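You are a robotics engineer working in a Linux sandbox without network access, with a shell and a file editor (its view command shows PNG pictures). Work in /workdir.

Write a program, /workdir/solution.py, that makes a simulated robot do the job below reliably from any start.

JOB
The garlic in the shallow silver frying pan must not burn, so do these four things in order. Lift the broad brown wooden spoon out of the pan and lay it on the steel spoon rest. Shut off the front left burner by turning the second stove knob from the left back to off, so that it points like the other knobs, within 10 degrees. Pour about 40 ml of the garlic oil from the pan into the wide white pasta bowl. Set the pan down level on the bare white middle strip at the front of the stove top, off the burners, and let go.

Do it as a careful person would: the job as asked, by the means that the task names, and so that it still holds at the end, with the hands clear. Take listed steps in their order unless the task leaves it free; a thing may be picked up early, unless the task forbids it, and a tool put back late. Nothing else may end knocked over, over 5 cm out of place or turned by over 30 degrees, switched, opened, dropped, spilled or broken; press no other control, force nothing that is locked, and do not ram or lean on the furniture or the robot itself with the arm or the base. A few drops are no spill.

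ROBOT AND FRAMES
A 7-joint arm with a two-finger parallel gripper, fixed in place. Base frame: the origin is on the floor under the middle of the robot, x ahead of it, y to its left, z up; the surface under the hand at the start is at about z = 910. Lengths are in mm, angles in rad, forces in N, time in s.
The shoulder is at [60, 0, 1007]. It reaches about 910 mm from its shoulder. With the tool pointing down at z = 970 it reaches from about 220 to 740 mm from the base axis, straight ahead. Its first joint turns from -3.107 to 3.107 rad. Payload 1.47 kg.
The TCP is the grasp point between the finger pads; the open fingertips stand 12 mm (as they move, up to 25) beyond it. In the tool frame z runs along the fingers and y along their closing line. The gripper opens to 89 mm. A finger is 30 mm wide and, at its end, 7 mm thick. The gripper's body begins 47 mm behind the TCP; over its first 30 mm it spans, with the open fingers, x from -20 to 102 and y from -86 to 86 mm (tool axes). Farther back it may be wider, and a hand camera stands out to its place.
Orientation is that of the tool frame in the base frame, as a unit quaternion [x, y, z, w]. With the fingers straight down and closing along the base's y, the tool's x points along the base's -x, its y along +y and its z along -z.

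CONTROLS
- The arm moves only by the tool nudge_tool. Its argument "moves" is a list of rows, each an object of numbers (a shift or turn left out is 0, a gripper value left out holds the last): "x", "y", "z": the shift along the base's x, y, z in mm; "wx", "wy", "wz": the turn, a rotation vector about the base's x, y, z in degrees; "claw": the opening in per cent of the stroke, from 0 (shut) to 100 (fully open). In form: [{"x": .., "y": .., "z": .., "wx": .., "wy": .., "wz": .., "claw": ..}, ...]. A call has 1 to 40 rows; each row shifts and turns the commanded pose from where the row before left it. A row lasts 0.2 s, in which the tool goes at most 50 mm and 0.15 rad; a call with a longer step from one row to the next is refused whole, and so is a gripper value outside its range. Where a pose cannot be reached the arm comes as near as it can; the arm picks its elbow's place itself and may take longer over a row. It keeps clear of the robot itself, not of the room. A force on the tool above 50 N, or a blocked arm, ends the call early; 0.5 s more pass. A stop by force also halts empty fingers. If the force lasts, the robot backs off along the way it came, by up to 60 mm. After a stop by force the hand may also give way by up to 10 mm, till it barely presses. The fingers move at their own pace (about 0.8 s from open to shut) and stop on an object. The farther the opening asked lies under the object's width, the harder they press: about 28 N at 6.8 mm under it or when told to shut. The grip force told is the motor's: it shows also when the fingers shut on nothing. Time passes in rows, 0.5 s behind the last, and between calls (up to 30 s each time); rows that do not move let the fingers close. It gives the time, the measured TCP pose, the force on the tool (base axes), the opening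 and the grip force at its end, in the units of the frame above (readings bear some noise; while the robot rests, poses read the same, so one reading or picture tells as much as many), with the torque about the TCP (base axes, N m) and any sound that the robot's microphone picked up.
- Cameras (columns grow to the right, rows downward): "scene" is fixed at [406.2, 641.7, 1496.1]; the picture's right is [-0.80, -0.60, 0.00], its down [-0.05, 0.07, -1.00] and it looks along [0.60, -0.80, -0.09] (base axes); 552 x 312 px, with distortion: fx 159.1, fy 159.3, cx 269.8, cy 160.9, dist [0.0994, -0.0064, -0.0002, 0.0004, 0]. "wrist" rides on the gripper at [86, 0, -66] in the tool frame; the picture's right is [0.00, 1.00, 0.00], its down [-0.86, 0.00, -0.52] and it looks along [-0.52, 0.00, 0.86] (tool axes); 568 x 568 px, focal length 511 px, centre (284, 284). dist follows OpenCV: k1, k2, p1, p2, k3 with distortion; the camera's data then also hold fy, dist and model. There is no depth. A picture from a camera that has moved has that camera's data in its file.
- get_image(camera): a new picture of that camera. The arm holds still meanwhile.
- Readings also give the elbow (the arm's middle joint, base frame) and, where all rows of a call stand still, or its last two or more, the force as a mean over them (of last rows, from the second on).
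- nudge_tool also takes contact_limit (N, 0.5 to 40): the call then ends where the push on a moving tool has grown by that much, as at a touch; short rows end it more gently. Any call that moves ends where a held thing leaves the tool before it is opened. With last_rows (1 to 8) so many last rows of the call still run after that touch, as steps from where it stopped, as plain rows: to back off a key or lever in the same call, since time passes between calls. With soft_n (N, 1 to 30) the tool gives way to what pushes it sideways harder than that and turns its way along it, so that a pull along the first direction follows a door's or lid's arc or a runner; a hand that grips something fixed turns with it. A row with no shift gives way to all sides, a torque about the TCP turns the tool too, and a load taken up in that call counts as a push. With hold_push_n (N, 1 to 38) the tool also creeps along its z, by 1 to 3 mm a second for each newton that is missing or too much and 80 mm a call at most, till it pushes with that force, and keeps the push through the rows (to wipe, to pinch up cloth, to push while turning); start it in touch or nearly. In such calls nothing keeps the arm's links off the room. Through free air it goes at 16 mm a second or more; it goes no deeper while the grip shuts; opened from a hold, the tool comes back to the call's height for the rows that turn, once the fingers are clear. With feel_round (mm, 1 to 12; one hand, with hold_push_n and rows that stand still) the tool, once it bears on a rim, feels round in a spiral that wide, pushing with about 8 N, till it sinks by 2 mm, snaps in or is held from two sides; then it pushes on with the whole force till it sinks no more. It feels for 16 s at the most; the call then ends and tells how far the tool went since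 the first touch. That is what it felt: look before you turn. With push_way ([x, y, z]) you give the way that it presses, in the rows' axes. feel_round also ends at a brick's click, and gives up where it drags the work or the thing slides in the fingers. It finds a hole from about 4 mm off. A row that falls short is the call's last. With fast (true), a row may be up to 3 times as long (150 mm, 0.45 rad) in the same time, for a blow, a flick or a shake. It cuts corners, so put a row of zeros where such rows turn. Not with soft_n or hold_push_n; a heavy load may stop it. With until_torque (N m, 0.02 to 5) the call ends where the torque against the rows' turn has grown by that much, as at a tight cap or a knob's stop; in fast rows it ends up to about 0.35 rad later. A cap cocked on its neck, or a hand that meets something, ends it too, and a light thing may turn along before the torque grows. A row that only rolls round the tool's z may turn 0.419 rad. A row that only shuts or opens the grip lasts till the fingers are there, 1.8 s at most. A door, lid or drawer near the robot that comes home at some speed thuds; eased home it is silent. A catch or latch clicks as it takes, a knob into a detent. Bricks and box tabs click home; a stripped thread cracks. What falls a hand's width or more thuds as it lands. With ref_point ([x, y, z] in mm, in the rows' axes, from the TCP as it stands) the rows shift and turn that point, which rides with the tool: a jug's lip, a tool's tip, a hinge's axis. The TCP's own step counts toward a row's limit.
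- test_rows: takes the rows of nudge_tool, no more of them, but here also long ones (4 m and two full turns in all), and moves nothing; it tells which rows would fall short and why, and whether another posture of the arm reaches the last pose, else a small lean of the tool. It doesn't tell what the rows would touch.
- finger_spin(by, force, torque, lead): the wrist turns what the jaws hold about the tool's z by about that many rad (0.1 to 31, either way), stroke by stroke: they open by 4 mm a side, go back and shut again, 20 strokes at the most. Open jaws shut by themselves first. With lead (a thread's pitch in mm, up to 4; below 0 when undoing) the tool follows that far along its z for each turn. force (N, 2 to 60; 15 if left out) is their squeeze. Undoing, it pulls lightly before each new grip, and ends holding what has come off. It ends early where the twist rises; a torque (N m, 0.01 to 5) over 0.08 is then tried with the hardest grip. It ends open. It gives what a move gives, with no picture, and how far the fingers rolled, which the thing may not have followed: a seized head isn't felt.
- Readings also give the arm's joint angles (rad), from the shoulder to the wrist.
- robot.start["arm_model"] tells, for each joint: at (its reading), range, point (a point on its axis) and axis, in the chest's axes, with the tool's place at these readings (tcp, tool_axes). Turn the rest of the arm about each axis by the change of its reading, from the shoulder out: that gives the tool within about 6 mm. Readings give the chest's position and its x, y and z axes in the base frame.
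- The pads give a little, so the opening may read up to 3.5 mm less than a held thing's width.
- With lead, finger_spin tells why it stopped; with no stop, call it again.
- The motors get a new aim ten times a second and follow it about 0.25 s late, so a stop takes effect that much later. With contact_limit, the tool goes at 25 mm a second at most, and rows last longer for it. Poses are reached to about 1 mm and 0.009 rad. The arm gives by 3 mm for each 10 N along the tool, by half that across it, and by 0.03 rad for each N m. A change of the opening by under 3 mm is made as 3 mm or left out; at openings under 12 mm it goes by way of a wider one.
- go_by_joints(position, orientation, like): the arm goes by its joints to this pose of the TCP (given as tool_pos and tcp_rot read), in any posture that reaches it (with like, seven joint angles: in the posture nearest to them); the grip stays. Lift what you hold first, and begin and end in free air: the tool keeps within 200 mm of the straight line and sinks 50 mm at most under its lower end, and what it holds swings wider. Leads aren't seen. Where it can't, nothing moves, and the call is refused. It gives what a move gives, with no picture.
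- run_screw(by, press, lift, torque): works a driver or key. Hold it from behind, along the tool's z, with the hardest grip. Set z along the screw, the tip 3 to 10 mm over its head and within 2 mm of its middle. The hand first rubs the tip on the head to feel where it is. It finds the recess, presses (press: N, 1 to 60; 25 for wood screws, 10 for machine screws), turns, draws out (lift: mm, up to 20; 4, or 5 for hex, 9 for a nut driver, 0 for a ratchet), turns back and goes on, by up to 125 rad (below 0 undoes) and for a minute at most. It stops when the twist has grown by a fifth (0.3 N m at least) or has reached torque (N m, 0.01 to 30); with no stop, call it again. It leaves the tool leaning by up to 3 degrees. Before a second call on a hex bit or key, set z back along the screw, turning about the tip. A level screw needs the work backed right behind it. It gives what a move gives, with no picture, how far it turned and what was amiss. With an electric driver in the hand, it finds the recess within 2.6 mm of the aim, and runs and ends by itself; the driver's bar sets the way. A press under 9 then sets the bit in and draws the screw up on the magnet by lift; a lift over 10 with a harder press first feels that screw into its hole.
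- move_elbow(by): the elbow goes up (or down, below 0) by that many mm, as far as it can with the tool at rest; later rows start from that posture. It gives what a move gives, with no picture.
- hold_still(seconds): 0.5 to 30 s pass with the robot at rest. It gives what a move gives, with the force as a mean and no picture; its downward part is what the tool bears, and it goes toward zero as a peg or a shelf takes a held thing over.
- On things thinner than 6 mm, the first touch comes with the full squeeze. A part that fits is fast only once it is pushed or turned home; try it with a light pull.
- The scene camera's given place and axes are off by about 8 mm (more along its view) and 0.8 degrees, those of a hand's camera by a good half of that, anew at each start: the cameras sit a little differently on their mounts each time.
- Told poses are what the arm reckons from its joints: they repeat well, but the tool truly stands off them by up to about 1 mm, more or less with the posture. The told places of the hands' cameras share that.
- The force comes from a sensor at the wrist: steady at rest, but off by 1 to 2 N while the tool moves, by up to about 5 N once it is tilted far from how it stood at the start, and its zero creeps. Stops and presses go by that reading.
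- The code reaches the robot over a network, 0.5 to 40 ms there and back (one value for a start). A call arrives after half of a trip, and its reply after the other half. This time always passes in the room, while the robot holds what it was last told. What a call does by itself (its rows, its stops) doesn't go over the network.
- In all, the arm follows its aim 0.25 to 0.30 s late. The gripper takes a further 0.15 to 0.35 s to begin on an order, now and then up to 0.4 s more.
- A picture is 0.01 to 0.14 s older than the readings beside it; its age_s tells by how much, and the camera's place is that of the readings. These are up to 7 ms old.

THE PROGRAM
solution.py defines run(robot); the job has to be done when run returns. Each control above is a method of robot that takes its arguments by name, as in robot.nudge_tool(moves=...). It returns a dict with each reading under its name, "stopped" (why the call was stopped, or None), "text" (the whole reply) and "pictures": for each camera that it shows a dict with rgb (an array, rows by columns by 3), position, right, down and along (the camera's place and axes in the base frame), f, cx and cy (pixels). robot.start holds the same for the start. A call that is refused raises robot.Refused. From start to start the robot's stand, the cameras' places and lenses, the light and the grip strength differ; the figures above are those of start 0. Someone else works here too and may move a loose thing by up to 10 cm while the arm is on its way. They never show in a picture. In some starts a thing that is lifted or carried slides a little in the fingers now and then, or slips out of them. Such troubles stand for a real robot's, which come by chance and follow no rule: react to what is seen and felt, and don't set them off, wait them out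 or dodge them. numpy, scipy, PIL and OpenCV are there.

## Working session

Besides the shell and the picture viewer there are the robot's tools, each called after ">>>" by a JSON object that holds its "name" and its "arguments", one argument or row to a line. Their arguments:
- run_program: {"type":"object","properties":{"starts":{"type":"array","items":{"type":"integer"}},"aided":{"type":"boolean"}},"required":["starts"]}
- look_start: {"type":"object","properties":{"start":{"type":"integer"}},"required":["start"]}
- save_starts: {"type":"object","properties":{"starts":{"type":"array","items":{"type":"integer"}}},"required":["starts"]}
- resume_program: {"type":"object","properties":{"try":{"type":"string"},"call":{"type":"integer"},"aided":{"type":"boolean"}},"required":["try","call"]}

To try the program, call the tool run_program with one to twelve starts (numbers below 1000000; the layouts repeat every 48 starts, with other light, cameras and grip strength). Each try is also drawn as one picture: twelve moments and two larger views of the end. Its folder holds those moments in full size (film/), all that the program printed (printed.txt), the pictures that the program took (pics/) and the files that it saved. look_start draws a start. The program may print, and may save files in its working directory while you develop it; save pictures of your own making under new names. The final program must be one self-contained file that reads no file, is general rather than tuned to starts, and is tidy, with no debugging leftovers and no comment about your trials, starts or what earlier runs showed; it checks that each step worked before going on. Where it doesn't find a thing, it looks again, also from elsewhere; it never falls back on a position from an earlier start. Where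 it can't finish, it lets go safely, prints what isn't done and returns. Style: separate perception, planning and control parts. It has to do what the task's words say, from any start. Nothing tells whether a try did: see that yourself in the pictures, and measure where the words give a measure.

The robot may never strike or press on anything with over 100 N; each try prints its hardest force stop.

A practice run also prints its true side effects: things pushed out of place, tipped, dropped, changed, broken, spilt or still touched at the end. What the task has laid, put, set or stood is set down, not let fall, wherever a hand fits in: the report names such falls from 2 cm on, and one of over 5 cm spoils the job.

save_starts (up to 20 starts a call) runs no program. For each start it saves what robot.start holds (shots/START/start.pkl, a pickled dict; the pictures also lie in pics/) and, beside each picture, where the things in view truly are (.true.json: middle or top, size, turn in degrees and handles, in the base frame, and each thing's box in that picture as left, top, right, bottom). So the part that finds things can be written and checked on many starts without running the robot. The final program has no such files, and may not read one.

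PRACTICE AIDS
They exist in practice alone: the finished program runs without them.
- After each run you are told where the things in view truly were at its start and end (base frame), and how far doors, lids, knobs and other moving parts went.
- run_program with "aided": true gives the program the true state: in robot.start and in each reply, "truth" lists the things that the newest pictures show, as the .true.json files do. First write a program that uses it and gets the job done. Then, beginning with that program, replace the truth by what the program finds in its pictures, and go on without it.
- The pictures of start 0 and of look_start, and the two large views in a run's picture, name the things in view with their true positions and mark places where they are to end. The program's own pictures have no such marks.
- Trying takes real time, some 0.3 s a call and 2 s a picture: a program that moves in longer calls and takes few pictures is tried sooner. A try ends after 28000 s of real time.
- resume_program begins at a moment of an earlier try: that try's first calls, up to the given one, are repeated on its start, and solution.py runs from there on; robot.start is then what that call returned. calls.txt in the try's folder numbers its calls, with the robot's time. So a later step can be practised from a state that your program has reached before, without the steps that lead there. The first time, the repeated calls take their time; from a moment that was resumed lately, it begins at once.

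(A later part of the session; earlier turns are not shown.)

```bash
cd /workdir; ls; ls dev dev/src; wc -l dev/src/*; cat dev/src/a_base.py dev/src/b_shapes.py
```

```text
dev
pics
runs
shots
solution.py
start0
dev:
__pycache__
aided1.py
ba.py
collect.py
exp2.py
exp3.py
exp4.py
exp5.py
exp_grip.py
geo.py
h.py
kin.py
lib.py
m1.py
m2.py
m3.py
m4.py
mont.py
rec.py
shape.py
src
t1.py
t10.py
t11.py
t12.py
t13.py
t14.py
t15.py
t16.py
t17.py
t18.py
t19.py
t2.py
t20.py
t21.py
t22.py
t23.py
t3.py
t4.py
t5.py
t6.py
t7.py
t8.py
t9.py
tab.py
x.py

dev/src:
a_base.py
b_shapes.py
c1_view.py
c20_fit.py
c22_outlines.py
c25_cal.py
c3_find.py
d_plan.py
e_arm.py
  106 dev/src/a_base.py
   26 dev/src/b_shapes.py
  102 dev/src/c1_view.py
  134 dev/src/c20_fit.py
   47 dev/src/c22_outlines.py
   56 dev/src/c25_cal.py
  139 dev/src/c3_find.py
   67 dev/src/d_plan.py
   97 dev/src/e_arm.py
  774 total
"""Take the spoon out of the pan, shut off the burner, pour 40 ml of oil, set the pan down.

Parts: geometry, the shapes of the things, perception, planning, control, the job.
Lengths are in mm and angles in degrees unless a name says otherwise.
"""
import copy
import functools
import itertools

import cv2
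import numpy as np
from scipy.ndimage import gaussian_filter1d, label, maximum_filter
from scipy.optimize import least_squares
from scipy.spatial.transform import Rotation


class Trouble(Exception):
    """A step cannot be finished."""


# ======================================================================== geometry

X, Y, Z = np.eye(3)


def unit(v):
    return np.asarray(v, float) / np.linalg.norm(v)


def heading(yaw, rise=0.0):
    yaw, rise = np.radians([yaw, rise])
    return np.array([np.cos(yaw) * np.cos(rise), np.sin(yaw) * np.cos(rise), np.sin(rise)])


def wrapped(angle):
    return (angle + 180.0) % 360.0 - 180.0


def spin(axis, angle):
    return Rotation.from_rotvec(unit(axis) * np.radians(angle)).as_matrix()


def axes(z, x):
    """The rotation with this z axis and an x axis as near as can be to the given one."""
    z = unit(z)
    x = unit(x - z * (x @ z))
    return np.column_stack([x, np.cross(z, x), z])


class Pose:
    """A rigid placement: a position and a rotation matrix."""

    def __init__(self, p=(0, 0, 0), R=np.eye(3)):
        self.p = np.array(p, float)
        self.R = np.array(R, float)

    @staticmethod
    def of(p, yaw=0.0, pitch=0.0, roll=0.0):
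        """x points along yaw and rises by pitch; roll lifts the y side."""
        return Pose(p, spin(Z, yaw) @ spin(Y, -pitch) @ spin(X, roll))

    def __matmul__(self, other):
        return Pose(self(other.p), self.R @ other.R)

    def __call__(self, points):
        return np.asarray(points, float) @ self.R.T + self.p

    def inverse(self):
        return Pose(-self.R.T @ self.p, self.R.T)

    def shifted(self, by):
        return Pose(self.p + by, self.R)

    def turned(self, axis, angle, about=None):
        about = self.p if about is None else about
        R = spin(axis, angle)
        return Pose(about + R @ (self.p - about), R @ self.R)

    def pinned(self, point, place):
        """The same attitude, with a point of its own frame at the given place."""
        return Pose(place - self.R @ point, self.R)

    def step_to(self, other):
        """Shift and rotation vector (degrees) that lead to the other pose."""
        return other.p - self.p, Rotation.from_matrix(other.R @ self.R.T).as_rotvec(degrees=True)

    def gap_to(self, other):
        return tuple(np.linalg.norm(part) for part in self.step_to(other))

    def towards(self, other, share):
        shift, turn = self.step_to(other)
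        return Pose(self.p + share * shift, Rotation.from_rotvec(share * turn, degrees=True).as_matrix() @ self.R)

    @property
    def yaw(self):
        return np.degrees(np.arctan2(self.R[1, 0], self.R[0, 0]))

    @property
    def pitch(self):
        return np.degrees(np.arcsin(np.clip(self.R[2, 0], -1, 1)))

    @property
    def lean(self):
        return np.degrees(np.arccos(np.clip(self.R[2, 2], -1, 1)))


# ======================================================================== the robot and the things

WANTED_ML = 40.0
SURFACE_Z = 914.0

JAW_STROKE = 89.0
FINGER_CORNER = np.array([-15.0, 0.0, 24.5])
CAMERA_MOUNT = Pose((87, 0, -67), axes(np.array([-0.517, 0, 0.856]), Y))

GRATE_HEIGHT = 20.0
PAN_BURNER = np.array([-165.0, -219.0, GRATE_HEIGHT])
BOWL_BURNER = PAN_BURNER * [1, -1, 1]
PANEL_Z = -76.0
BOWL_HEIGHT = 45.0
PAN_LIP = np.array([-135.0, 0.0, 46.0])
PAN_GRIP_AT = np.array([213.0, 0.0, 65.0])
PAN_GRIP_ROLL = 32.4
SPOON_TIP = np.array([-152.5, 0.0, 0.0])
SPOON_GRIP_SLANT = 34.0
REST_DISH_AT = 205.0
KNOB_GRIP_OUT = 9.0
POUR_YAW = 12.0
POUR_TILTS = np.array([26.0, 32.5, 33.9, 35.6, 37.6, 39.8, 41.0, 45.6, 55.0])
POUR_KEPT = np.array([125.0, 77.0, 66.0, 56.0, 46.0, 33.0, 26.0, 13.0, 0.0])
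```

```bash
cd /workdir; cat dev/src/c1_view.py dev/src/c20_fit.py dev/src/c22_outlines.py
```

```text
# ======================================================================== perception: pictures

class View:
    """One wrist picture, with the places of the camera and the hand."""

    def __init__(self, picture, tool, jaw_width, seat):
        self.picture, self.tool, self.jaw_width = picture, tool, jaw_width
        self.rgb = np.ascontiguousarray(picture["rgb"], np.uint8)
        self.told = Pose(picture["position"], np.column_stack([picture[k] for k in ("right", "down", "along")]))
        self.camera = self.told @ seat
        self.focal = picture["f"]
        self.centre = np.array([picture["cx"], picture["cy"]]) - 0.5
        self.smooth = cv2.GaussianBlur(self.rgb.astype(np.float32), (0, 0), 0.8)
        self.clear = self.beside_fingers()

    def beside_fingers(self):
        """Mask of the pixels that the fingers leave free."""
        tip = 25 - 13 * (self.jaw_width / JAW_STROKE) ** 2.5
        profile = ((-1.0, 0), (8, 0), (19, -13), (34, -55), (-1.0, -55))
        clear = np.full(self.rgb.shape[:2], 255, np.uint8)
        for side in (-1, 1):
            hull = [(x, side * (self.jaw_width / 2 + y), tip + z) for x in (-15, 16) for y, z in profile]
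            outline = cv2.convexHull(self.project(self.tool(hull))[0].round().astype(np.int32))
            cv2.fillConvexPoly(clear, outline, 0)
            cv2.polylines(clear, [outline], True, 0, 10)
        return clear

    def project(self, points):
        """Pixels and depths of points given in the base frame."""
        local = (points - self.camera.p) @ self.camera.R
        depth = np.maximum(local[..., 2], 1.0)
        return self.centre + self.focal * local[..., :2] / depth[..., None], depth

    def rays(self, pixels):
        local = np.column_stack([(pixels - self.centre) / self.focal, np.ones(len(pixels))])
        return local @ self.camera.R.T / np.linalg.norm(local, axis=1)[:, None]

    def shows(self, pixels, border=2.0):
        size = np.array(self.rgb.shape[1::-1])
        inside = ((pixels > border) & (pixels < size - 1 - border)).all(-1)
        column, row = np.moveaxis(np.clip(pixels, 0, size - 1).astype(int), -1, 0)
        return inside & (self.clear[row, column] > 0)

    def read(self, image, pixels):
        """The image's values at an array of pixels with two leading axes."""
        pixels = np.clip(pixels, -10, 10000).astype(np.float32)
        return cv2.remap(image, pixels[..., 0], pixels[..., 1], cv2.INTER_LINEAR, borderMode=cv2.BORDER_REPLICATE)

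    def flatten(self, image, plane, xs, ys):
        """The image laid onto a grid in a plane (rows along y), and where it is valid."""
        grid = np.stack(np.meshgrid(xs, ys, [0.0]), -1)[:, :, 0]
        pixels, _ = self.project(plane(grid))
        return self.read(image, pixels), self.shows(pixels)

    def painted(self, shares):
        """This view with a map of shares, 0 to 1, in place of its picture."""
        twin = copy.copy(self)
        twin.smooth = np.dstack([20 + 200 * shares] * 3).astype(np.float32)
        return twin

    def without(self, mask):
        """This view with the masked pixels, and those next to them, left out."""
        twin = copy.copy(self)
        twin.clear = self.clear & ~cv2.dilate(255 * mask.astype(np.uint8), np.ones((7, 7), np.uint8))
        vars(twin).pop("edges", None)
        return twin

    def tint(self):
        """Against the picture's own white, in logarithms: red over green, green over blue, and lightness."""
        shade = np.log(self.smooth + 14)
        samples = shade[::4, ::4][self.smooth[::4, ::4].max(2) < 250]
        whites = samples[samples[:, 1] >= np.percentile(samples[:, 1], 80)]
        red, green, blue = np.moveaxis(shade - np.median(whites, axis=0), 2, 0)
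        return red - green, green - blue, green

    def wood(self):
        redness, yellowness, light = self.tint
        margins = yellowness - 0.17 + 0.19 * light, redness - yellowness + 0.27, (light + 1.8) / 3
        return np.clip(0.5 + np.minimum.reduce(margins) / 0.16, 0, 1)

    def oil(self):
        redness, yellowness, _ = self.tint
        return np.clip(0.5 + np.minimum(yellowness - 0.4, yellowness - redness - 0.3) / 0.16, 0, 1)

    def edges(self):
        """Blurred edge directions: two channels that ignore which side is lighter, two that point to it."""
        grey = np.log(self.smooth.mean(2) + 30)
        across, down = (cv2.Sobel(grey, cv2.CV_32F, *order) / 8 for order in ((1, 0), (0, 1)))
        steepness = np.hypot(across, down) + 1e-6
        across, down = across / steepness, down / steepness
        crest = np.maximum(steepness - cv2.GaussianBlur(steepness, (0, 0), 2.5), 0)
        weight = np.tanh(crest / 0.025) * (self.clear > 0)
        field = np.dstack([across ** 2 - down ** 2, 2 * across * down, across, down]) * weight[..., None]
        field = cv2.GaussianBlur(field, (0, 0), 3.5)
        field[[0, -1]] = field[:, [0, -1]] = 0
        return field


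# ======================================================================== perception: outlines

class Outline:
    """Points along a thing's edges, in its own frame. Seen from above, the outside is to their right."""

    def __init__(self, points, tangents, roundness, contrast):
        self.points, self.tangents, self.roundness, self.contrast = points, tangents, roundness, contrast

    @staticmethod
    def along(corners, spacing=5.0, roundness=0.0, contrast=0):
        """roundness is the edge's radius; contrast is 1 if the outside is lighter, -1 if darker, 0 if either."""
        corners = np.asarray(corners, float)
        marks = np.r_[0, np.cumsum(np.linalg.norm(np.diff(corners, axis=0), axis=1))]
        stops = np.linspace(0, marks[-1], max(2, round(marks[-1] / spacing) + 1))
        path = np.column_stack([np.interp(stops, marks, column) for column in corners.T])
        steps = np.diff(path, axis=0)
        same = np.ones(len(steps))
        return Outline((path[1:] + path[:-1]) / 2, steps / np.linalg.norm(steps, axis=1)[:, None],
                       roundness * same, contrast * same)

    @staticmethod
    def ring(radius, height, spacing=6.0, start=0.0, end=360.0, roundness=0.0, contrast=0):
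        count = round(np.radians(end - start) * radius / spacing)
        angles = np.radians(start + (np.arange(count) + 0.5) * (end - start) / count)
        cos, sin, same = np.cos(angles), np.sin(angles), np.ones(count)
        return Outline(np.column_stack([radius * cos, radius * sin, height * same]),
                       np.column_stack([-sin, cos, 0 * same]), roundness * same, contrast * same)

    def __add__(self, other):
        return Outline(*(np.concatenate(both) for both in zip(vars(self).values(), vars(other).values())))

    def mirrored(self):
        """This outline together with its mirror image in y."""
        return self + Outline(self.points * [1, -1, 1], self.tangents * [-1, 1, -1], self.roundness, self.contrast)

    def thinned(self, count):
        return Outline(*(part[::max(1, len(part) // count)] for part in vars(self).values()))

    def seen_from(self, view, pose):
        """Where the edge points should show, their outward directions there, and their depths."""
        pixels, depth = view.project(pose(self.points))
        ahead = view.project(pose(self.points + self.tangents))[0] - pixels
        outward = ahead[:, ::-1] * [-1, 1] / (np.linalg.norm(ahead, axis=1)[:, None] + 1e-9)
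        return pixels + outward * (self.roundness * view.focal / depth)[:, None], outward, depth


def nearest_edges(view, pixels, outward, contrast, reach):
    """How far outward of each pixel the likeliest edge lies, and how strong it is. Soft shadows count little."""
    steps = np.arange(-reach - 4.5, reach + 4.6, 0.5)
    profile = view.read(view.smooth, pixels[:, None] + steps[:, None] * outward[:, None])
    slope = profile[:, 10:-6] - profile[:, 6:-10]
    strength = np.linalg.norm(slope, axis=2) * (slope.sum(2) * contrast[:, None] >= 0)
    before, here, after = strength[:, :-2], strength[:, 1:-1], strength[:, 2:]
    gradual = np.linalg.norm(profile[:, 17:-1] - profile[:, 1:-17], axis=2) / 4
    sharpness = np.clip(2 * (1 - gradual / (here + 1e-6)), 0, 1)
    steps = steps[9:-9]
    relative = sharpness * here / (profile[:, 9:-9].mean(2) + 20)
    merit = ((here >= before) & (here > after)) * np.tanh(relative / 0.5) * np.exp(-(steps / reach) ** 2)
    best = np.arange(len(pixels)), merit.argmax(1)
    between = (before[best] - after[best]) / np.minimum(before[best] - 2 * here[best] + after[best], -1e-6)
    return steps[best[1]] + 0.25 * np.clip(between, -1, 1), relative[best] * (merit[best] > 0)


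def edge_gaps(view, outline, pose, reach):
    """For the visible points: pixels to their edges, weights, and how a small move of the thing changes them."""
    pixels, outward, depth = outline.seen_from(view, pose)
    shown = view.shows(pixels) & (depth > 30)
    if not shown.any():
        return np.zeros(0), np.zeros(0), np.zeros((0, 6))
    pixels, outward, depth = pixels[shown], outward[shown], depth[shown]
    gaps, strength = nearest_edges(view, pixels, outward, outline.contrast[shown], reach)
    slant = (outward * (pixels - view.centre)).sum(1) / view.focal
    push = np.column_stack([outward, -slant]) * (view.focal / depth)[:, None] @ view.camera.R.T @ pose.R
    return gaps, np.clip((strength - 0.04) / 0.08, 0, 1), np.hstack([push, np.cross(outline.points[shown], push)])


def support(views, outline, pose, slack=1.5):
    """The share of the outline's visible points that lie on edges, and how many are visible."""
    gaps, weights, _ = (np.concatenate(part) for part in zip(*(edge_gaps(v, outline, pose, 2 * slack) for v in views)))
    return float(((np.abs(gaps) < slack) * weights).sum() / max(len(gaps), 20)), len(gaps)


def fit(views, outline, pose, freedom, reaches=(8, 5, 3, 2), pivot=np.zeros(3)):
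    """Move the pose till the outline lies on edges. freedom: how far it may be off along and about its axes."""
    freedom = np.r_[freedom[:3], np.radians(freedom[3:])]
    moved = np.zeros(6)
    for reach in reaches:
        gaps, weights, effect = (np.concatenate(part) for part in
                                 zip(*(edge_gaps(view, outline, pose, reach) for view in views)))
        effect[:, 3:] -= np.cross(pivot, effect[:, :3])
        effect *= freedom
        step = np.zeros(6)
        for scale in reach * np.array([0.6, 0.4, 0.3, 0.25, 0.25]):
            trust = weights / (1 + ((gaps - effect @ step) / scale) ** 2) ** 2 / 6
            step = np.linalg.solve(effect.T * trust @ effect + np.eye(6), effect.T @ (trust * gaps) - moved)
        moved += step
        step *= freedom
        pose = pose @ Pose(R=Rotation.from_rotvec(step[3:]).as_matrix()).pinned(pivot, pivot + step[:3])
    return pose


def coverage(views, outline, pose, shifts):
    """For each shift of the pose: how much edge lies under the outline."""
    points = pose(outline.points)
    total = np.zeros(len(shifts))
    for view in views:
        pixels, outward, _ = outline.seen_from(view, pose)
        moved = view.project(points + shifts[:, None])[0] + (pixels - view.project(points)[0])
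        x, y = outward.T
        either = outline.contrast == 0
        wanted = np.column_stack([(x * x - y * y) * either, 2 * x * y * either, outward * outline.contrast[:, None]])
        total += np.einsum("snc,nc->s", view.read(view.edges, moved), wanted)
    return total


def best_fit(views, outline, guesses, *manner):
    """Of the fits that begin at these guesses, the one with the most support."""
    fits = [fit(views, outline, guess, *manner) for guess in guesses]
    return max(fits, key=lambda pose: support(views, outline, pose)[0])


def search(views, outline, guess, radius, step, turns=(0.0,), pivot=np.zeros(3)):
    """The guess, shifted in its own xy plane and turned about its z, where the outline lies best on edges."""
    offsets = np.arange(-radius, radius + 0.1, step)
    shifts = np.stack(np.meshgrid(offsets, offsets, [0.0]), -1).reshape(-1, 3) @ guess.R.T
    poses = [guess.turned(guess.R[:, 2], turn, guess(pivot)) for turn in turns]
    scores = np.array([coverage(views, outline.thinned(50), pose, shifts) for pose in poses])
    peaks = scores == maximum_filter(scores.reshape(len(poses), len(offsets), -1), 3).reshape(scores.shape)
    turn_of, shift_of = np.unravel_index(np.argsort(-scores * peaks, axis=None)[:5], scores.shape)
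    guesses = [poses[turn].shifted(shifts[shift]) for turn, shift in zip(turn_of, shift_of)]
    freedom = (step, step, 0, 0, 0, np.ptp(turns[:2]))
    return best_fit(views, outline, guesses, freedom, (10, 7, 5, 3, 2), pivot)


# ======================================================================== perception: what the things look like

FINGERS = (Outline.along([(-14, 44.4, 8), (-14, 44.4, -7)], 1.5, contrast=1)
           + Outline.along([(11, 44.4, 10.5), (-11, 44.4, 10.5)], 1.5, contrast=1)
           + Outline.along([(15, 51, 11), (15, 47.5, 11)], 1, contrast=1)).mirrored()

STOVE = (Outline.along([(6.3, 0, -0.4), (6.3, 378, -0.4)], 10, contrast=-1)
         + Outline.along([(0, 381, 0), (-330, 381, 0)], 10, contrast=-1)
         + Outline.along([(-480, 112.3, 0), (-60, 112.3, 0)], 10, contrast=1)
         + Outline.along([(-48.3, 120, 0), (-48.3, 320, 0)], 10, contrast=1)).mirrored()

REST = (Outline.along([(-14, 39, 29.5), (-45, 38.3, 29), (-80, 38.3, 25), (-105, 41, 22), (-122, 44.5, 21),
                       (-135, 51.5, 20), (-150, 55.7, 19.5), (-180, 58, 19.5), (-195, 56.5, 20), (-209, 52.4, 20.3),
                       (-222, 44, 21), (-232.5, 33, 22), (-239, 19.5, 22.3), (-242.6, 0, 22.5)], 6, contrast=1)
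        + Outline.along([(-16.6, 0, 10.7), (-16.6, 36, 10.7)], 4, roundness=17.9, contrast=1)).mirrored()

SPOON = Outline.along([(-148, -18, 4), (-142, -22.5, 4), (-123, -26.3, 3.6), (-104, -24, 1.7), (-84, -21, 0.3),
                       (-65, -15.7, 0.3), (-46, -11.7, 1.2), (-26, -8.4, 2.4), (0, -7, 2.5), (53, -7.6, 1.5),
                       (133, -9.2, 1.2), (144, -8.8, 1), (149.5, -5, 0), (151, 0, 0), (149, 4.7, 0), (143.5, 8.7, 1.5),
                       (57, 8.2, 2.3), (10, 8.5, 2), (-12, 10.8, 2.7), (-27, 14.5, 3.3), (-39, 21, 3.3), (-65, 33, 2.5),
                       (-80, 38, 2.2), (-98, 39.3, 2.8), (-120, 36.5, 3.5), (-136, 27.3, 3.7), (-145.3, 9.7, 4.2),
                       (-149.7, -9.5, 4.4), (-148, -18, 4)], 4, roundness=2)

PAN_RIM = Outline.ring(133.3, 45.3, roundness=2.2)
PAN_HANDLE = (Outline.along([(142, -4.4, 45.2), (160, -4.5, 52.2), (180, -5.3, 58.3), (199, -6.4, 63.7),
                             (218, -7.8, 68.8), (238, -8.7, 72.9), (258, -8.8, 76.6), (277, -8.6, 80),
                             (297, -8.6, 81.6), (318, -8.3, 82)], 4, roundness=3.4)
              + Outline.along([(321, -9.2, 82.4), (326, -8, 82.5), (329.5, -5, 82.8), (330.8, 0, 83)], 2, roundness=2)
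              ).mirrored()
PAN = PAN_RIM + PAN_HANDLE
PAN_FROM_THE_SIDE = (
    Outline.along([(138, -4.1, 43.4), (162, -5.2, 52.7), (185, -6.2, 60.5), (208.6, -7, 65.7), (240, -8.4, 72.9)],
                  2, roundness=3.5)
    + Outline.along([(230, 8.8, 70.4), (195, 6.4, 61.5), (172, 4.6, 54.4), (161, 3.6, 50.6), (143, 4.2, 44)],
                    2, roundness=3.5)
    + Outline.along([(197.1, -5, 66.8), (197.1, 7, 66.8)], 1)
    + Outline.ring(133.3, 45.5, 1.5, -14, 28, roundness=2.2)
    + Outline.along([(117.7, 62.4, 44.9), (109.1, 76, 44.1), (99.1, 88.6, 43.5), (87.7, 99.9, 42.9)], 2, roundness=2.2))

BOWL = Outline.ring(113, 45, roundness=2.2, contrast=-1)

KNOB_SKIRT = Outline.ring(20.4, -2.5, 3, contrast=1)
KNOB_MARK = Outline.along([(5, -1.5, 23), (17.5, -1.5, 23), (17.5, 1.5, 23), (5, 1.5, 23), (5, -1.5, 23)], 1.5,
                          contrast=-1)
KNOB = KNOB_SKIRT + KNOB_MARK
```

```bash
cd /workdir; cat dev/src/c25_cal.py dev/src/c3_find.py
```

```text
# ======================================================================== perception: the camera's seat on the hand

def shared_points(views):
    """For pairs of views that look the same way: the pixels of the spots that both show."""
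    features = []
    for view in views:
        grey = (255 * np.sqrt(cv2.cvtColor(view.rgb, cv2.COLOR_RGB2GRAY) / 255)).astype(np.uint8)
        spots, marks = cv2.SIFT_create(900, contrastThreshold=0.015).detectAndCompute(grey, view.clear)
        if len(spots) > 2:
            features.append((view, np.array([spot.pt for spot in spots]) - 0.25, marks))
    pairs = []
    for (a, in_a, marks_a), (b, in_b, marks_b) in itertools.combinations(features, 2):
        if a.told.gap_to(b.told)[0] > 30 and a.told.R[:, 2] @ b.told.R[:, 2] > 0.65:
            good = [best for best, second in cv2.BFMatcher().knnMatch(marks_a, marks_b, k=2)
                    if best.distance < 0.75 * second.distance]
            pairs.append((a, b, in_a[[m.queryIdx for m in good]], in_b[[m.trainIdx for m in good]]))
    return pairs


def ray_misses(a, b, in_a, in_b):
    """By how many pixels the rays of matched spots pass each other."""
    base = unit(b.camera.p - a.camera.p)
    from_a, from_b = np.cross(a.rays(in_a), base), np.cross(b.rays(in_b), base)
    return a.focal * (from_a * b.rays(in_b)).sum(1) / np.sqrt((from_a ** 2 + from_b ** 2).sum(1))


def camera_seat(views):
    """How the camera really sits: shifted so that the open fingers fit, turned so that the views agree."""
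    pairs = shared_points(views)
    first = views[0]
    brightest = dict(first.picture, rgb=np.max([view.rgb for view in views], axis=0))
    fingers = View(brightest, first.tool, first.jaw_width, Pose())
    fingers.clear[:] = 255
    pivot = CAMERA_MOUNT.inverse()(np.zeros(3))

    def seat(shift, turn):
        pose = Pose(R=Rotation.from_rotvec(turn / 1000).as_matrix()).pinned(pivot, pivot + shift)
        for view in views + [fingers]:
            view.camera = view.told @ pose
        return pose

    def misses(turn, shift, pairs):
        seat(shift, turn)
        return np.concatenate([ray_misses(*pair) for pair in pairs] + [turn / 20])

    shift, turn = np.zeros(3), np.zeros(3)
    for bound, reaches in ((16.0, (60, 40, 20, 10, 5, 3)), (4.0, (8, 4, 2)), (2.0, (4, 2))):
        seen = fit([fingers], FINGERS, first.tool, (12, 12, 12, 1, 0, 0), reaches)
        shift = shift - (seen.p - first.tool.p) @ first.told.R
        seat(shift, turn)
        near = [np.abs(ray_misses(*pair)) < bound for pair in pairs]
        kept = [(a, b, in_a[keep], in_b[keep]) for (a, b, in_a, in_b), keep in zip(pairs, near)]
        turn = least_squares(misses, turn, args=(shift, kept), loss="cauchy", f_scale=bound / 6).x
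    return seat(shift, turn)


# ======================================================================== perception: finding things

def brightest_bearing(picture):
    """Azimuth of the whitest area at counter height within reach, from the scene camera's picture."""
    azimuths = np.arange(-180.0, 180.0)
    ground = np.array([[heading(azimuth) * r for azimuth in azimuths] for r in range(380, 800, 10)]) + Z * SURFACE_Z
    local = (ground - picture["position"]) @ np.column_stack([picture[k] for k in ("right", "down", "along")])
    flat = local[..., :2] / np.maximum(local[..., 2:], 1.0)
    square = np.minimum((flat ** 2).sum(-1, keepdims=True), 5.0)
    k1, k2 = picture.get("dist", (0.0, 0.0))[:2]
    pixels = flat * (1 + k1 * square + k2 * square ** 2) * picture["f"] + [picture["cx"], picture["cy"]]
    whiteness = cv2.remap(picture["rgb"].min(2), np.clip(pixels, -9, 9999).astype(np.float32), None, cv2.INTER_LINEAR)
    whitest = (whiteness >= np.percentile(whiteness, 96)).sum(0).astype(float)
    return azimuths[gaussian_filter1d(whitest, 25, mode="wrap").argmax()]


def confirmed(views, outline, pose, least):
    """The pose if enough of the outline lies on edges there, else None."""
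    share, count = support(views, outline, pose)
    LOG.append((share, count))
    return pose if share >= least and count >= len(outline.points) / 2 else None


def find_oil(views, height):
    """The middle of the largest patch of oil at this height, or None."""
    xs = np.arange(-950.0, 951.0, 10.0)
    flat = [view.flatten(view.oil, Pose(Z * height), xs, xs) for view in views]
    shares = sum(oil * valid for oil, valid in flat) / np.maximum(sum(valid for _, valid in flat), 1)
    shares = cv2.GaussianBlur(shares, (0, 0), 5)
    row, column = np.unravel_index(shares.argmax(), shares.shape)
    return np.array([xs[column], xs[row], height]) if shares.max() > 0.3 else None


def find_stove(views):
    """The stove's frame: origin in the middle of the top's front edge, x out of the front, y to the user's right."""
    oil = find_oil(views, SURFACE_Z + GRATE_HEIGHT)
    if oil is None:
        return None
    facing_the_robot = Pose.of((0, 0, 0), np.degrees(np.arctan2(-oil[1], -oil[0])))
    stove = facing_the_robot.pinned(PAN_BURNER, oil)
    return confirmed(views, STOVE, search(views, STOVE, stove, 120, 10, np.arange(-70, 71, 2), PAN_BURNER), 0.2)


def refine_stove(views, stove):
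    stove = search(views, STOVE, stove, 48, 4, np.arange(-4, 4.1), np.array([-150.0, 0.0, 0.0]))
    return confirmed(views, STOVE, stove, 0.3)


def find_rest(views, stove):
    middle = np.array([-120.0, 0.0, 0.0])
    rest = search(views, REST, stove.pinned(middle, stove([-390, 0, 0])), 130, 6.5, np.arange(-40, 41, 5), middle)
    return confirmed(views, REST, rest, 0.35)


def find_bowl(views, guess):
    return confirmed(views, BOWL, search(views, BOWL, guess, 126, 6), 0.3)


def find_pan(views, height):
    """The pan that stands at this height: origin in the middle of its bottom, x along the handle."""
    oil = find_oil(views, height)
    if oil is None:
        return None
    pan = search(views, PAN_RIM, Pose(oil), 70, 5)
    bare = [view.without(view.wood > 0.5) for view in views]
    pan = search(bare, PAN_HANDLE, pan, 0, 1, np.arange(0, 360, 1.5))
    return confirmed(bare, PAN, fit(bare, PAN, pan, (5, 5, 2, 0, 0, 3)), 0.3)


def wooden_points(views, stove):
    """The largest cluster of places over the stove that look wooden in every view that shows them."""
    grid = np.mgrid[-600:130:6, -400:401:6, 2:150:6]
    cells = np.indices(grid.shape[1:]).reshape(3, -1).T
    points = stove(grid.reshape(3, -1).T)
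    votes = np.zeros(len(points), int)
    for view in views:
        pixels, _ = view.project(points)
        shown = view.shows(pixels)
        column, row = pixels[shown].round().astype(int).T
        votes[shown] = np.where(view.wood[row, column] > 0.5, votes[shown] + 1, -1)
        cells, points, votes = (part[votes >= 0] for part in (cells, points, votes))
    sure = votes >= min(3, len(views))
    filled = np.zeros(grid.shape[1:], bool)
    filled[tuple(cells[sure].T)] = True
    clusters = label(maximum_filter(filled, 7))[0][tuple(cells[sure].T)]
    return points[sure][clusters == np.bincount(clusters, minlength=1).argmax()]


def find_spoon(views, stove):
    """The spoon: origin in its middle, x towards the handle's end, z out of the side that lies up."""
    points = wooden_points(views, stove)
    if len(points) < 40:
        return None
    middle = points.mean(0)
    along = np.linalg.svd(points - middle, full_matrices=False)[2][0]
    along *= np.sign((((points - middle) @ along) ** 3).sum())
    ends = np.percentile((points - middle) @ along, (0.3, 99.7))
    level = Pose.of(middle, Pose(R=axes(Z, along)).yaw, np.degrees(np.arcsin(along[2])))
    wooden = [view.painted(view.wood) for view in views]
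    guesses = [level @ Pose.of((at, 0, 0), roll=roll) for at in ends + (150, -150) for roll in (0, 180)]
    spoon = best_fit(wooden, SPOON, guesses, (20, 10, 10, 8, 6, 6), (24, 14, 8, 5, 3))
    return confirmed(views, SPOON, fit(views, SPOON, spoon, (2, 2, 2, 3, 1, 1), (3, 2, 2)), 0.3)


def knob_frame(stove, place, angle=0.0):
    """A knob's frame: z along its axis, x towards its mark, which is so far anticlockwise from straight up."""
    out = stove.R[:, 0]
    return Pose(place, axes(out, spin(out, angle) @ Z))


def knob_angle(knob):
    return np.degrees(np.arctan2(-knob.R[2, 1], knob.R[2, 0]))


def find_knobs(views, stove):
    """The places of the knobs on the front panel, from left to right, if the panel's left end is in view."""
    if not any(view.shows(view.project(stove([0, -335, PANEL_Z]))[0]) for view in views):
        return []
    ys, zs = np.arange(-370.0, 100.0, 3.0), PANEL_Z + np.arange(-15.0, 16.0, 3.0)
    shifts = np.stack(np.meshgrid([0.0], ys, zs), -1)[:, 0] @ stove.R.T
    scores = coverage(views, KNOB_SKIRT, knob_frame(stove, stove.p), shifts.reshape(-1, 3)).reshape(len(ys), -1)
    peaks = (scores == maximum_filter(scores, 21)) & (scores > 0.55 * scores.max())
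    LOG.append(np.sort(scores[scores == maximum_filter(scores, 21)])[::-1][:5])
    return list(stove.p + shifts[peaks])


def find_knob(views, stove, place):
    knob = search(views, KNOB_SKIRT, knob_frame(stove, place), 21, 3)
    stripes = np.stack(np.meshgrid(np.arange(7.0, 16.0), [-3.2, 0.0, 3.2], [23.0]), -1)[:, :, 0]

    def marked(pose):
        left, middle, right = sum(view.read(view.smooth, view.project(pose(stripes))[0]).mean(2) for view in views)
        return np.mean(middle - np.maximum(left, right))

    knob = max((knob @ Pose.of((0, 0, out), turn) for turn in range(0, 360, 3) for out in (-4, 0, 4)), key=marked)
    return confirmed(views, KNOB, fit(views, KNOB, knob, (4, 4, 4, 0, 0, 8), (6, 4, 3, 2, 2)), 0.4)


LOG = []
```

```bash
cd /workdir; cat dev/src/d_plan.py dev/src/e_arm.py; cat dev/collect.py
```

```text
# ======================================================================== planning

def look_pose(target, yaw, rise, distance, down_yaw):
    """Tool pose with the camera at a distance from the target, in a direction, and the picture's foot towards down_yaw."""
    away = heading(yaw, rise)
    camera = Pose(target + distance * away, axes(-away, np.cross(away, heading(down_yaw))))
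    return camera @ CAMERA_MOUNT.inverse()


def scan_pose(azimuth):
    return look_pose(heading(azimuth) * 580 + Z * (SURFACE_Z + 40), azimuth + 180, 80, 480, azimuth + 180)


def stove_looks(stove, *looks):
    """Looks given in the stove's frame: target, yaw, rise, distance and the way of the picture's foot."""
    return [look_pose(stove(target), stove.yaw + yaw, rise, distance, stove.yaw + down_yaw)
            for target, yaw, rise, distance, down_yaw in looks]


def posture(pose, kind):
    """Joint angles to stay near: the arm turned towards the wrist, the rest as is usual for the kind of work."""
    wrist = pose(-Z * (0 if kind == "over" else 270))
    facing = np.arctan2(wrist[1], wrist[0])
    return {"over": [facing, -0.6, 0.0, 1.5, 0.0, 0.9, 0.0],
            "knob": [facing, 0.0, 0.0, 2.2, -1.6, 1.4, 0.0],
            "pan": [facing - 0.6, -0.3, 0.4, 2.6, -1.6, 1.4, 1.2]}[kind]


def spoon_grasp(spoon, along, depth):
    """Pinch of the handle's edges, the fingers' lowest corner so deep under a point along it."""
    tool = Pose(R=axes(-heading(0, SPOON_GRIP_SLANT), Z))
    return Pose.of(spoon.p, spoon.yaw, spoon.pitch) @ tool.pinned(FINGER_CORNER, np.array([along, 0, -depth]))


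def rest_place(rest, past_curl, height, yaw=0.0, pitch=0.0):
    """Spoon pose with its tip so far past the rest's curl and so high over the stove top."""
    attitude = Pose.of((0, 0, 0), rest.yaw + yaw, pitch)
    aside = np.tan(np.radians(yaw)) * (REST_DISH_AT - past_curl)
    return attitude.pinned(SPOON_TIP, rest([-past_curl, aside, height]))


def knob_grasp(knob, angle):
    """Fingers along the knob's axis, on either side of its bar."""
    out = knob.R[:, 0]
    return Pose(knob.p + out * KNOB_GRIP_OUT, axes(-out, spin(out, angle) @ Z))


def pan_grasp(pan, roll=PAN_GRIP_ROLL):
    """Hook grip from the side: one finger under the handle, the other on it, farther out."""
    z = heading(104.5, -3.8)
    return pan @ Pose(PAN_GRIP_AT - 7 * z, spin(z, roll) @ axes(z, -X))


def pour_pose(stove, bowl, tilt, aside=0.0, back=0.0, height=25.0):
    """Pan pose with its lip over the bowl's middle, or off it by so much."""
    yaw = stove.yaw + POUR_YAW
    lip = bowl.p + Z * (BOWL_HEIGHT + height) - stove.R[:, 1] * aside - heading(yaw) * back
    return Pose.of((0, 0, 0), yaw, tilt).pinned(PAN_LIP, lip)


def next_tilt(tilt, poured):
    """Tilt for the next pour, from what the last tilt gave."""
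    kept = np.interp(tilt, POUR_TILTS, POUR_KEPT)
    missing = WANTED_ML - poured if poured > 6 else 24
    return float(np.interp(missing - kept, -POUR_KEPT, POUR_TILTS))


# ======================================================================== control

class Arm:
    """Smooth moves of the tool, or of a thing that it holds."""

    ROW_SECONDS = 0.2
    MOST_ROWS = 39

    def __init__(self, robot):
        self.robot = robot
        self.note(robot.start)

    def note(self, reply):
        self.pose = Pose(reply["tool_pos"], Rotation.from_quat(reply["tcp_rot"]).as_matrix())
        self.joints = np.array(reply["joint angles"])
        self.width = reply["gripper_width"]
        self.force = np.array(reply["ft_force"])
        self.time = reply["t"]
        return reply.get("stopped")

    def picture(self):
        return self.robot.get_image(camera="wrist")["pictures"]["wrist"]

    def wait(self, seconds):
        self.note(self.robot.hold_still(seconds=seconds))

    def jaws(self, width):
        self.note(self.robot.nudge_tool(moves=[{"claw": self.per_cent(width)}]))

    @staticmethod
    def per_cent(width):
        return float(np.clip(100 * width / JAW_STROKE, 0, 100))

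    def jump(self, pose, posture):
        """Go by the joints, to the posture nearest to the given one. Tells whether it arrived."""
        try:
            self.note(self.robot.go_by_joints(
                position=pose.p.tolist(), orientation=Rotation.from_matrix(pose.R).as_quat().tolist(),
                like=[float(q) for q in posture]))
        except self.robot.Refused:
            return False
        return self.pose.gap_to(pose)[0] < 15

    def sample(self, path, hold, speed, turn_rate, ramp):
        """Tool poses, one a row, along the path of the held frame, speeding up and slowing down."""
        grip = hold.inverse()
        path = [self.pose @ hold] + list(path)
        spans = []
        for a, b in zip(path, path[1:]):
            shift, turn = a.gap_to(b)
            spans.append(max(shift / speed, (a @ grip).gap_to(b @ grip)[0] / speed, turn / turn_rate, 1e-3))
        marks = np.r_[0, np.cumsum(spans)]
        for count in itertools.count(1):
            times = (np.arange(count) + 0.5) * self.ROW_SECONDS
            pace = np.minimum(1, np.minimum(times, times[::-1]) / ramp) * self.ROW_SECONDS
            if pace.sum() >= marks[-1]:
                break
        places = np.interp(np.cumsum(pace) * marks[-1] / pace.sum(), marks, np.arange(len(path)))
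        legs = np.minimum(places.astype(int), len(spans) - 1)
        return [path[leg].towards(path[leg + 1], place - leg) @ grip for leg, place in zip(legs, places)], legs

    def attempt(self, path, hold=Pose(), speed=220.0, turn_rate=38.0, ramp=0.3, width=None, **limits):
        """Follow the path once. Gives why it stopped early, if it did, and the part still to go."""
        path = list(path)
        while path:
            poses, legs = self.sample(path, hold, speed, turn_rate, ramp)
            remainder = []
            while len(poses) > self.MOST_ROWS:
                cut = min(len(poses) - 8, self.MOST_ROWS - 5)
                path, remainder = path[:legs[cut]] + [poses[cut] @ hold], path[legs[cut]:] + remainder
                poses, legs = self.sample(path, hold, speed, turn_rate, ramp)
            rows = [dict(zip(("x", "y", "z", "wx", "wy", "wz"), np.r_[a.step_to(b)].tolist()))
                    for a, b in zip([self.pose] + poses, poses)]
            if width is not None:
                rows[0]["claw"] = self.per_cent(width)
            stopped = self.note(self.robot.nudge_tool(moves=rows + [{"x": 0.0}], **limits))
            if stopped:
                reached = np.argmin([np.dot(self.pose.gap_to(pose), (1, 3)) for pose in poses])
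                return stopped, path[legs[reached]:] + remainder
            path = remainder
        return None, []

    def move(self, *path, **manner):
        """Follow the path to its end; go on after a stop unless the tool has met something."""
        for _ in range(4):
            stopped, path = self.attempt(path, **manner)
            if not stopped:
                return
            if "force" in stopped:
                break
        raise Trouble("the arm stopped: " + stopped)

    def feel(self, pose, newtons, **manner):
        """Move slowly towards the pose. Tells whether the tool touched something on the way."""
        return bool(self.attempt([pose], speed=22.0, ramp=0.1, contact_limit=newtons, **manner)[0])


"""truth-driven run with the planned looks; records views with truth"""
import sys,pickle
exec(''.join(open(f'/workdir/dev/src/{n}.py').read() for n in ('a_base','b_shapes','c3_find','d_plan','e_arm')))
def run(robot,pour=(36,),spill=False):
    rec=[]; last={}
    class A(Arm):
        def note(s,r):
            last.update(r); st=super().note(r)
            if st and not any(k in st for k in('torque grew','force on the tool ch')): print('STOP',s.time,st[:90])
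            return st
    orig=robot.go_by_joints
    class RB:
        Refused=robot.Refused; start=robot.start
        def __getattr__(s,n): return getattr(robot,n)
        def go_by_joints(s,**k):
            try: return orig(**k)
            except robot.Refused as e: print('refused',str(e)[:150]); raise
    arm=A(RB())
    def jump(p,q):
        if not arm.jump(p,q): arm.move(p); print('again',arm.jump(p,q))
    known={}
    def T(n):
        for t in last['truth']: known[t['name']]=t
        if not any(t['name']==n for t in last['truth']): print('unseen',n)
        return known[n]
    def see(tag):
        if spill: return
        r=robot.get_image(camera='wrist'); pic=r['pictures']['wrist']; last['truth']=r['truth']; rec.append(dict(tag=tag,pic=pic,truth=last['truth'],tool=(arm.pose.p,arm.pose.R),w=arm.width,t=arm.time,q=arm.joints))
    def look(p,tag):
        arm.move(p); g=arm.pose.gap_to(p)
        if g[0]>3: print('short',tag,np.round(g))
        see(tag)
    def spoon():
        t=T('wooden spoon'); S=Pose.of(t['centre'],t['yaw'],t['tilt']); return S@Pose((0,-4.5,0))
    def pan():
        t=T('frying pan'); c=np.array(t['centre']); h=np.array(t['handles'][0])-c
        return Pose.of(c,t['yaw'],np.degrees(np.arcsin(h[2]/np.linalg.norm(h)))-10.9).pinned(np.array([101.5,0,44]),c)
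    rec.append(dict(tag='start',pic=robot.start['pictures']['wrist'],truth=last['truth'],tool=(arm.pose.p,arm.pose.R),w=arm.width,t=0))
    try:
        stove=Pose.of(np.array(T('stove middle strip')['top'])+[0,128,0],90)
        az=brightest_bearing(robot.start['pictures']['scene']); L=lambda *l: stove_looks(stove,l)[0]
        p=scan_pose(az); jump(p,posture(p,'over')); see('scan0'); look(scan_pose(az+28),'scan1')
        for i,p in enumerate(stove_looks(stove,((-200,110,40),0,84,440,10),((-360,25,20),5,66,430,15),((-120,-90,70),-15,62,370,10),((-140,-140,60),50,78,420,45),((-120,-70,80),110,62,340,70))): look(p,f'survey{i}')
        S=spoon(); t=T('spoon rest'); rest=Pose.of(np.array(t['centre'])*[1,1,0]+Z*914+heading(t['yaw']+180)*122,t['yaw']+180)
        g=spoon_grasp(S,120,7); n=S.R[:,2]
        arm.move(g.shifted(n*90),width=32); see('prespoon')
        arm.move(g.shifted(n*14)); touched=arm.feel(g,3); piv=S([5,0,0])
        g2=spoon_grasp(S.turned(Z,12,piv),120,22)
        arm.move(g.turned(Z,12,piv),speed=50); t2=arm.feel(g2,4); S2=spoon()
        arm.jaws(0); S3=spoon(); hold=arm.pose.inverse()@S3; print('spoon',touched,t2,arm.width,last['grip_force'],np.round(S2.p-S.p),round(S2.yaw),np.round(S3.p-S.p),round(S3.yaw))
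        see('spoon_shut')
        arm.move(S3.shifted(Z*70),hold=hold,speed=90); see('spoon_up')
        arm.move(rest_place(rest,-15,90,5,17),hold=hold,speed=140,turn_rate=30); see('spoon_stage')
        arm.move(rest_place(rest,40,84,5,14),rest_place(rest,130,70,5,11),rest_place(rest,264,55,5,7),hold=hold,speed=140,turn_rate=25); see('spoon_over')
        h2=arm.pose.inverse()@spoon(); print('slide',np.round(hold.gap_to(h2),1))
        arm.move(rest_place(rest,264,32,5,3),hold=hold,speed=60); t3=arm.feel(rest_place(rest,264,17,5,3)@hold.inverse(),2.5); S4=spoon()
        arm.jaws(42); arm.move(arm.pose@Pose((20,0,-85)),speed=120); see('laid'); S5=spoon(); print('laid',t3,stove.inverse()(S4.p).round(),stove.inverse()(S5.p).round(),round(S5.yaw),'end',stove.inverse()(S5([152,0,0])).round(),arm.time)
        arm.move(arm.pose.shifted(Z*60+stove.R[:,0]*40),L((-330,30,30),12,66,400,12),width=89); see('laid2')
        p=L((2,-170,-76),-15,32,390,90); jump(p,posture(p,'knob')); see('knobs')
        knob=Pose.of(stove([22,-204,-76]),90)
        look(look_pose(knob.p,90,14,210,180),'knob1')
        g=knob_grasp(knob,90); arm.move(g.shifted(knob.R[:,0]*55),width=27); see('knob2')
        arm.move(g.shifted(knob.R[:,0]*24)); arm.feel(g,5); arm.jaws(0); w=arm.width
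        arm.attempt([arm.pose.turned(knob.R[:,0],-96)],turn_rate=30,until_torque=0.4); print('knob',w,T('front left burner knob')['now'],arm.time)
        arm.jaws(32); arm.move(arm.pose.shifted(knob.R[:,0]*90)); see('knob3')
        arm.move(arm.pose.shifted(Z*260+knob.R[:,0]*20),width=89)
        P=pan(); p=L((-200,90,40),-50,62,430,50); jump(p,posture(p,'pan')); see('bowl')
        look(L((-130,-140,60),-20,78,400,50),'pan1'); look(L((-130,-140,60),-25,55,400,40),'pan0')
        bowl=Pose(np.array(T('pasta bowl')['centre'])*[1,1,0]+Z*934)
        g=pan_grasp(P,PAN_GRIP_ROLL-12).shifted(Z*3); p=(g@Pose((0,0,-130))).shifted(Z*30)
        jump(p,posture(p,'pan')); arm.jaws(53); see('prepan0')
        arm.move(g@Pose((0,0,-50))); see('prepan1'); arm.move(g@Pose((0,0,-32))); t4=arm.feel(g,5); arm.move(pan_grasp(P),turn_rate=15); see('pan_in'); arm.jaws(0); see('pan_shut')
        hold=arm.pose.inverse()@P; slow=dict(speed=70,turn_rate=12,ramp=0.7)
        arm.move(P.shifted(Z*15),hold=hold,speed=15); see('pan_lift'); print('pan',t4,arm.width,last['grip_force'],arm.force,round(pan().pitch,1)); hold=arm.pose.inverse()@pan()
        out,right=stove.R[:,0],stove.R[:,1]
        viewp=Pose.of(bowl.p-285*right+10*out+Z*51,stove.yaw+35); via=Pose.of(stove([-123,-19,106]),stove.yaw+20)
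        arm.move(P.shifted(Z*65+out*12),viewp,hold=hold,**slow); see('bowl0'); hold=arm.pose.inverse()@pan()
        for b in pour:
            arm.move(via,pour_pose(stove,bowl,18,60,25,61),pour_pose(stove,bowl,27,0,0,28),hold=hold,**slow); see('prepour'); hold=arm.pose.inverse()@pan()
            arm.move(pour_pose(stove,bowl,b-1.5,height=22),hold=hold,speed=30,turn_rate=6); hold=arm.pose.inverse()@pan()
            arm.move(pour_pose(stove,bowl,b,height=22),hold=hold,speed=30,turn_rate=4); arm.wait(3); see('pour'); print('pour',b,round(pan().pitch,1),arm.width)
            arm.move(pour_pose(stove,bowl,25,0,0,34),pour_pose(stove,bowl,18,60,25,61),via,viewp,hold=hold,**slow); arm.wait(1); see('bowl1'); hold=arm.pose.inverse()@pan()
        def low(a,dz,r): return Pose.of(stove([-107.5,-a,dz]),stove.yaw+31).turned(out,-r)
        if spill:
            for b in (25,45,55,62,68,72): arm.move(Pose.of((0,0,0),100,b).pinned(PAN_LIP,stove([-173,-49,66])),hold=hold,**slow); hold=arm.pose.inverse()@pan()
            arm.wait(8); return
        arm.move(low(36,62,0),low(36,32,5),hold=hold,**slow); see('low'); hold=arm.pose.inverse()@pan().turned(out,-5,pan()([101,0,44]))
        arm.move(low(36,17,5),low(9,10,4),low(0,4,0),hold=hold,speed=25,turn_rate=6); see('low2'); print('low',stove.inverse()(pan().p).round(),arm.width)
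        arm.move(low(0,0.5,0),hold=hold,speed=10); w=arm.width
        for k in (3.5,7,12): arm.jaws(w+k)
        P=pan(); g=pan_grasp(P,PAN_GRIP_ROLL-12).shifted(Z*3); arm.move(g,width=55,turn_rate=12,speed=20); see('released')
        arm.move(g@Pose((0,0,-75)),speed=60); arm.move(arm.pose.shifted(Z*220),width=89); print('end',stove.inverse()(pan().p).round(),round(pan().yaw),T('frying pan')['tilt'],arm.time)
        look(L((-120,0,40),-30,62,430,45),'end0'); look(L((-190,110,40),-40,75,430,50),'end1')
    except Trouble as e: print('TROUBLE',e)
    finally: pickle.dump(rec,open('rec.pkl','wb'))
```

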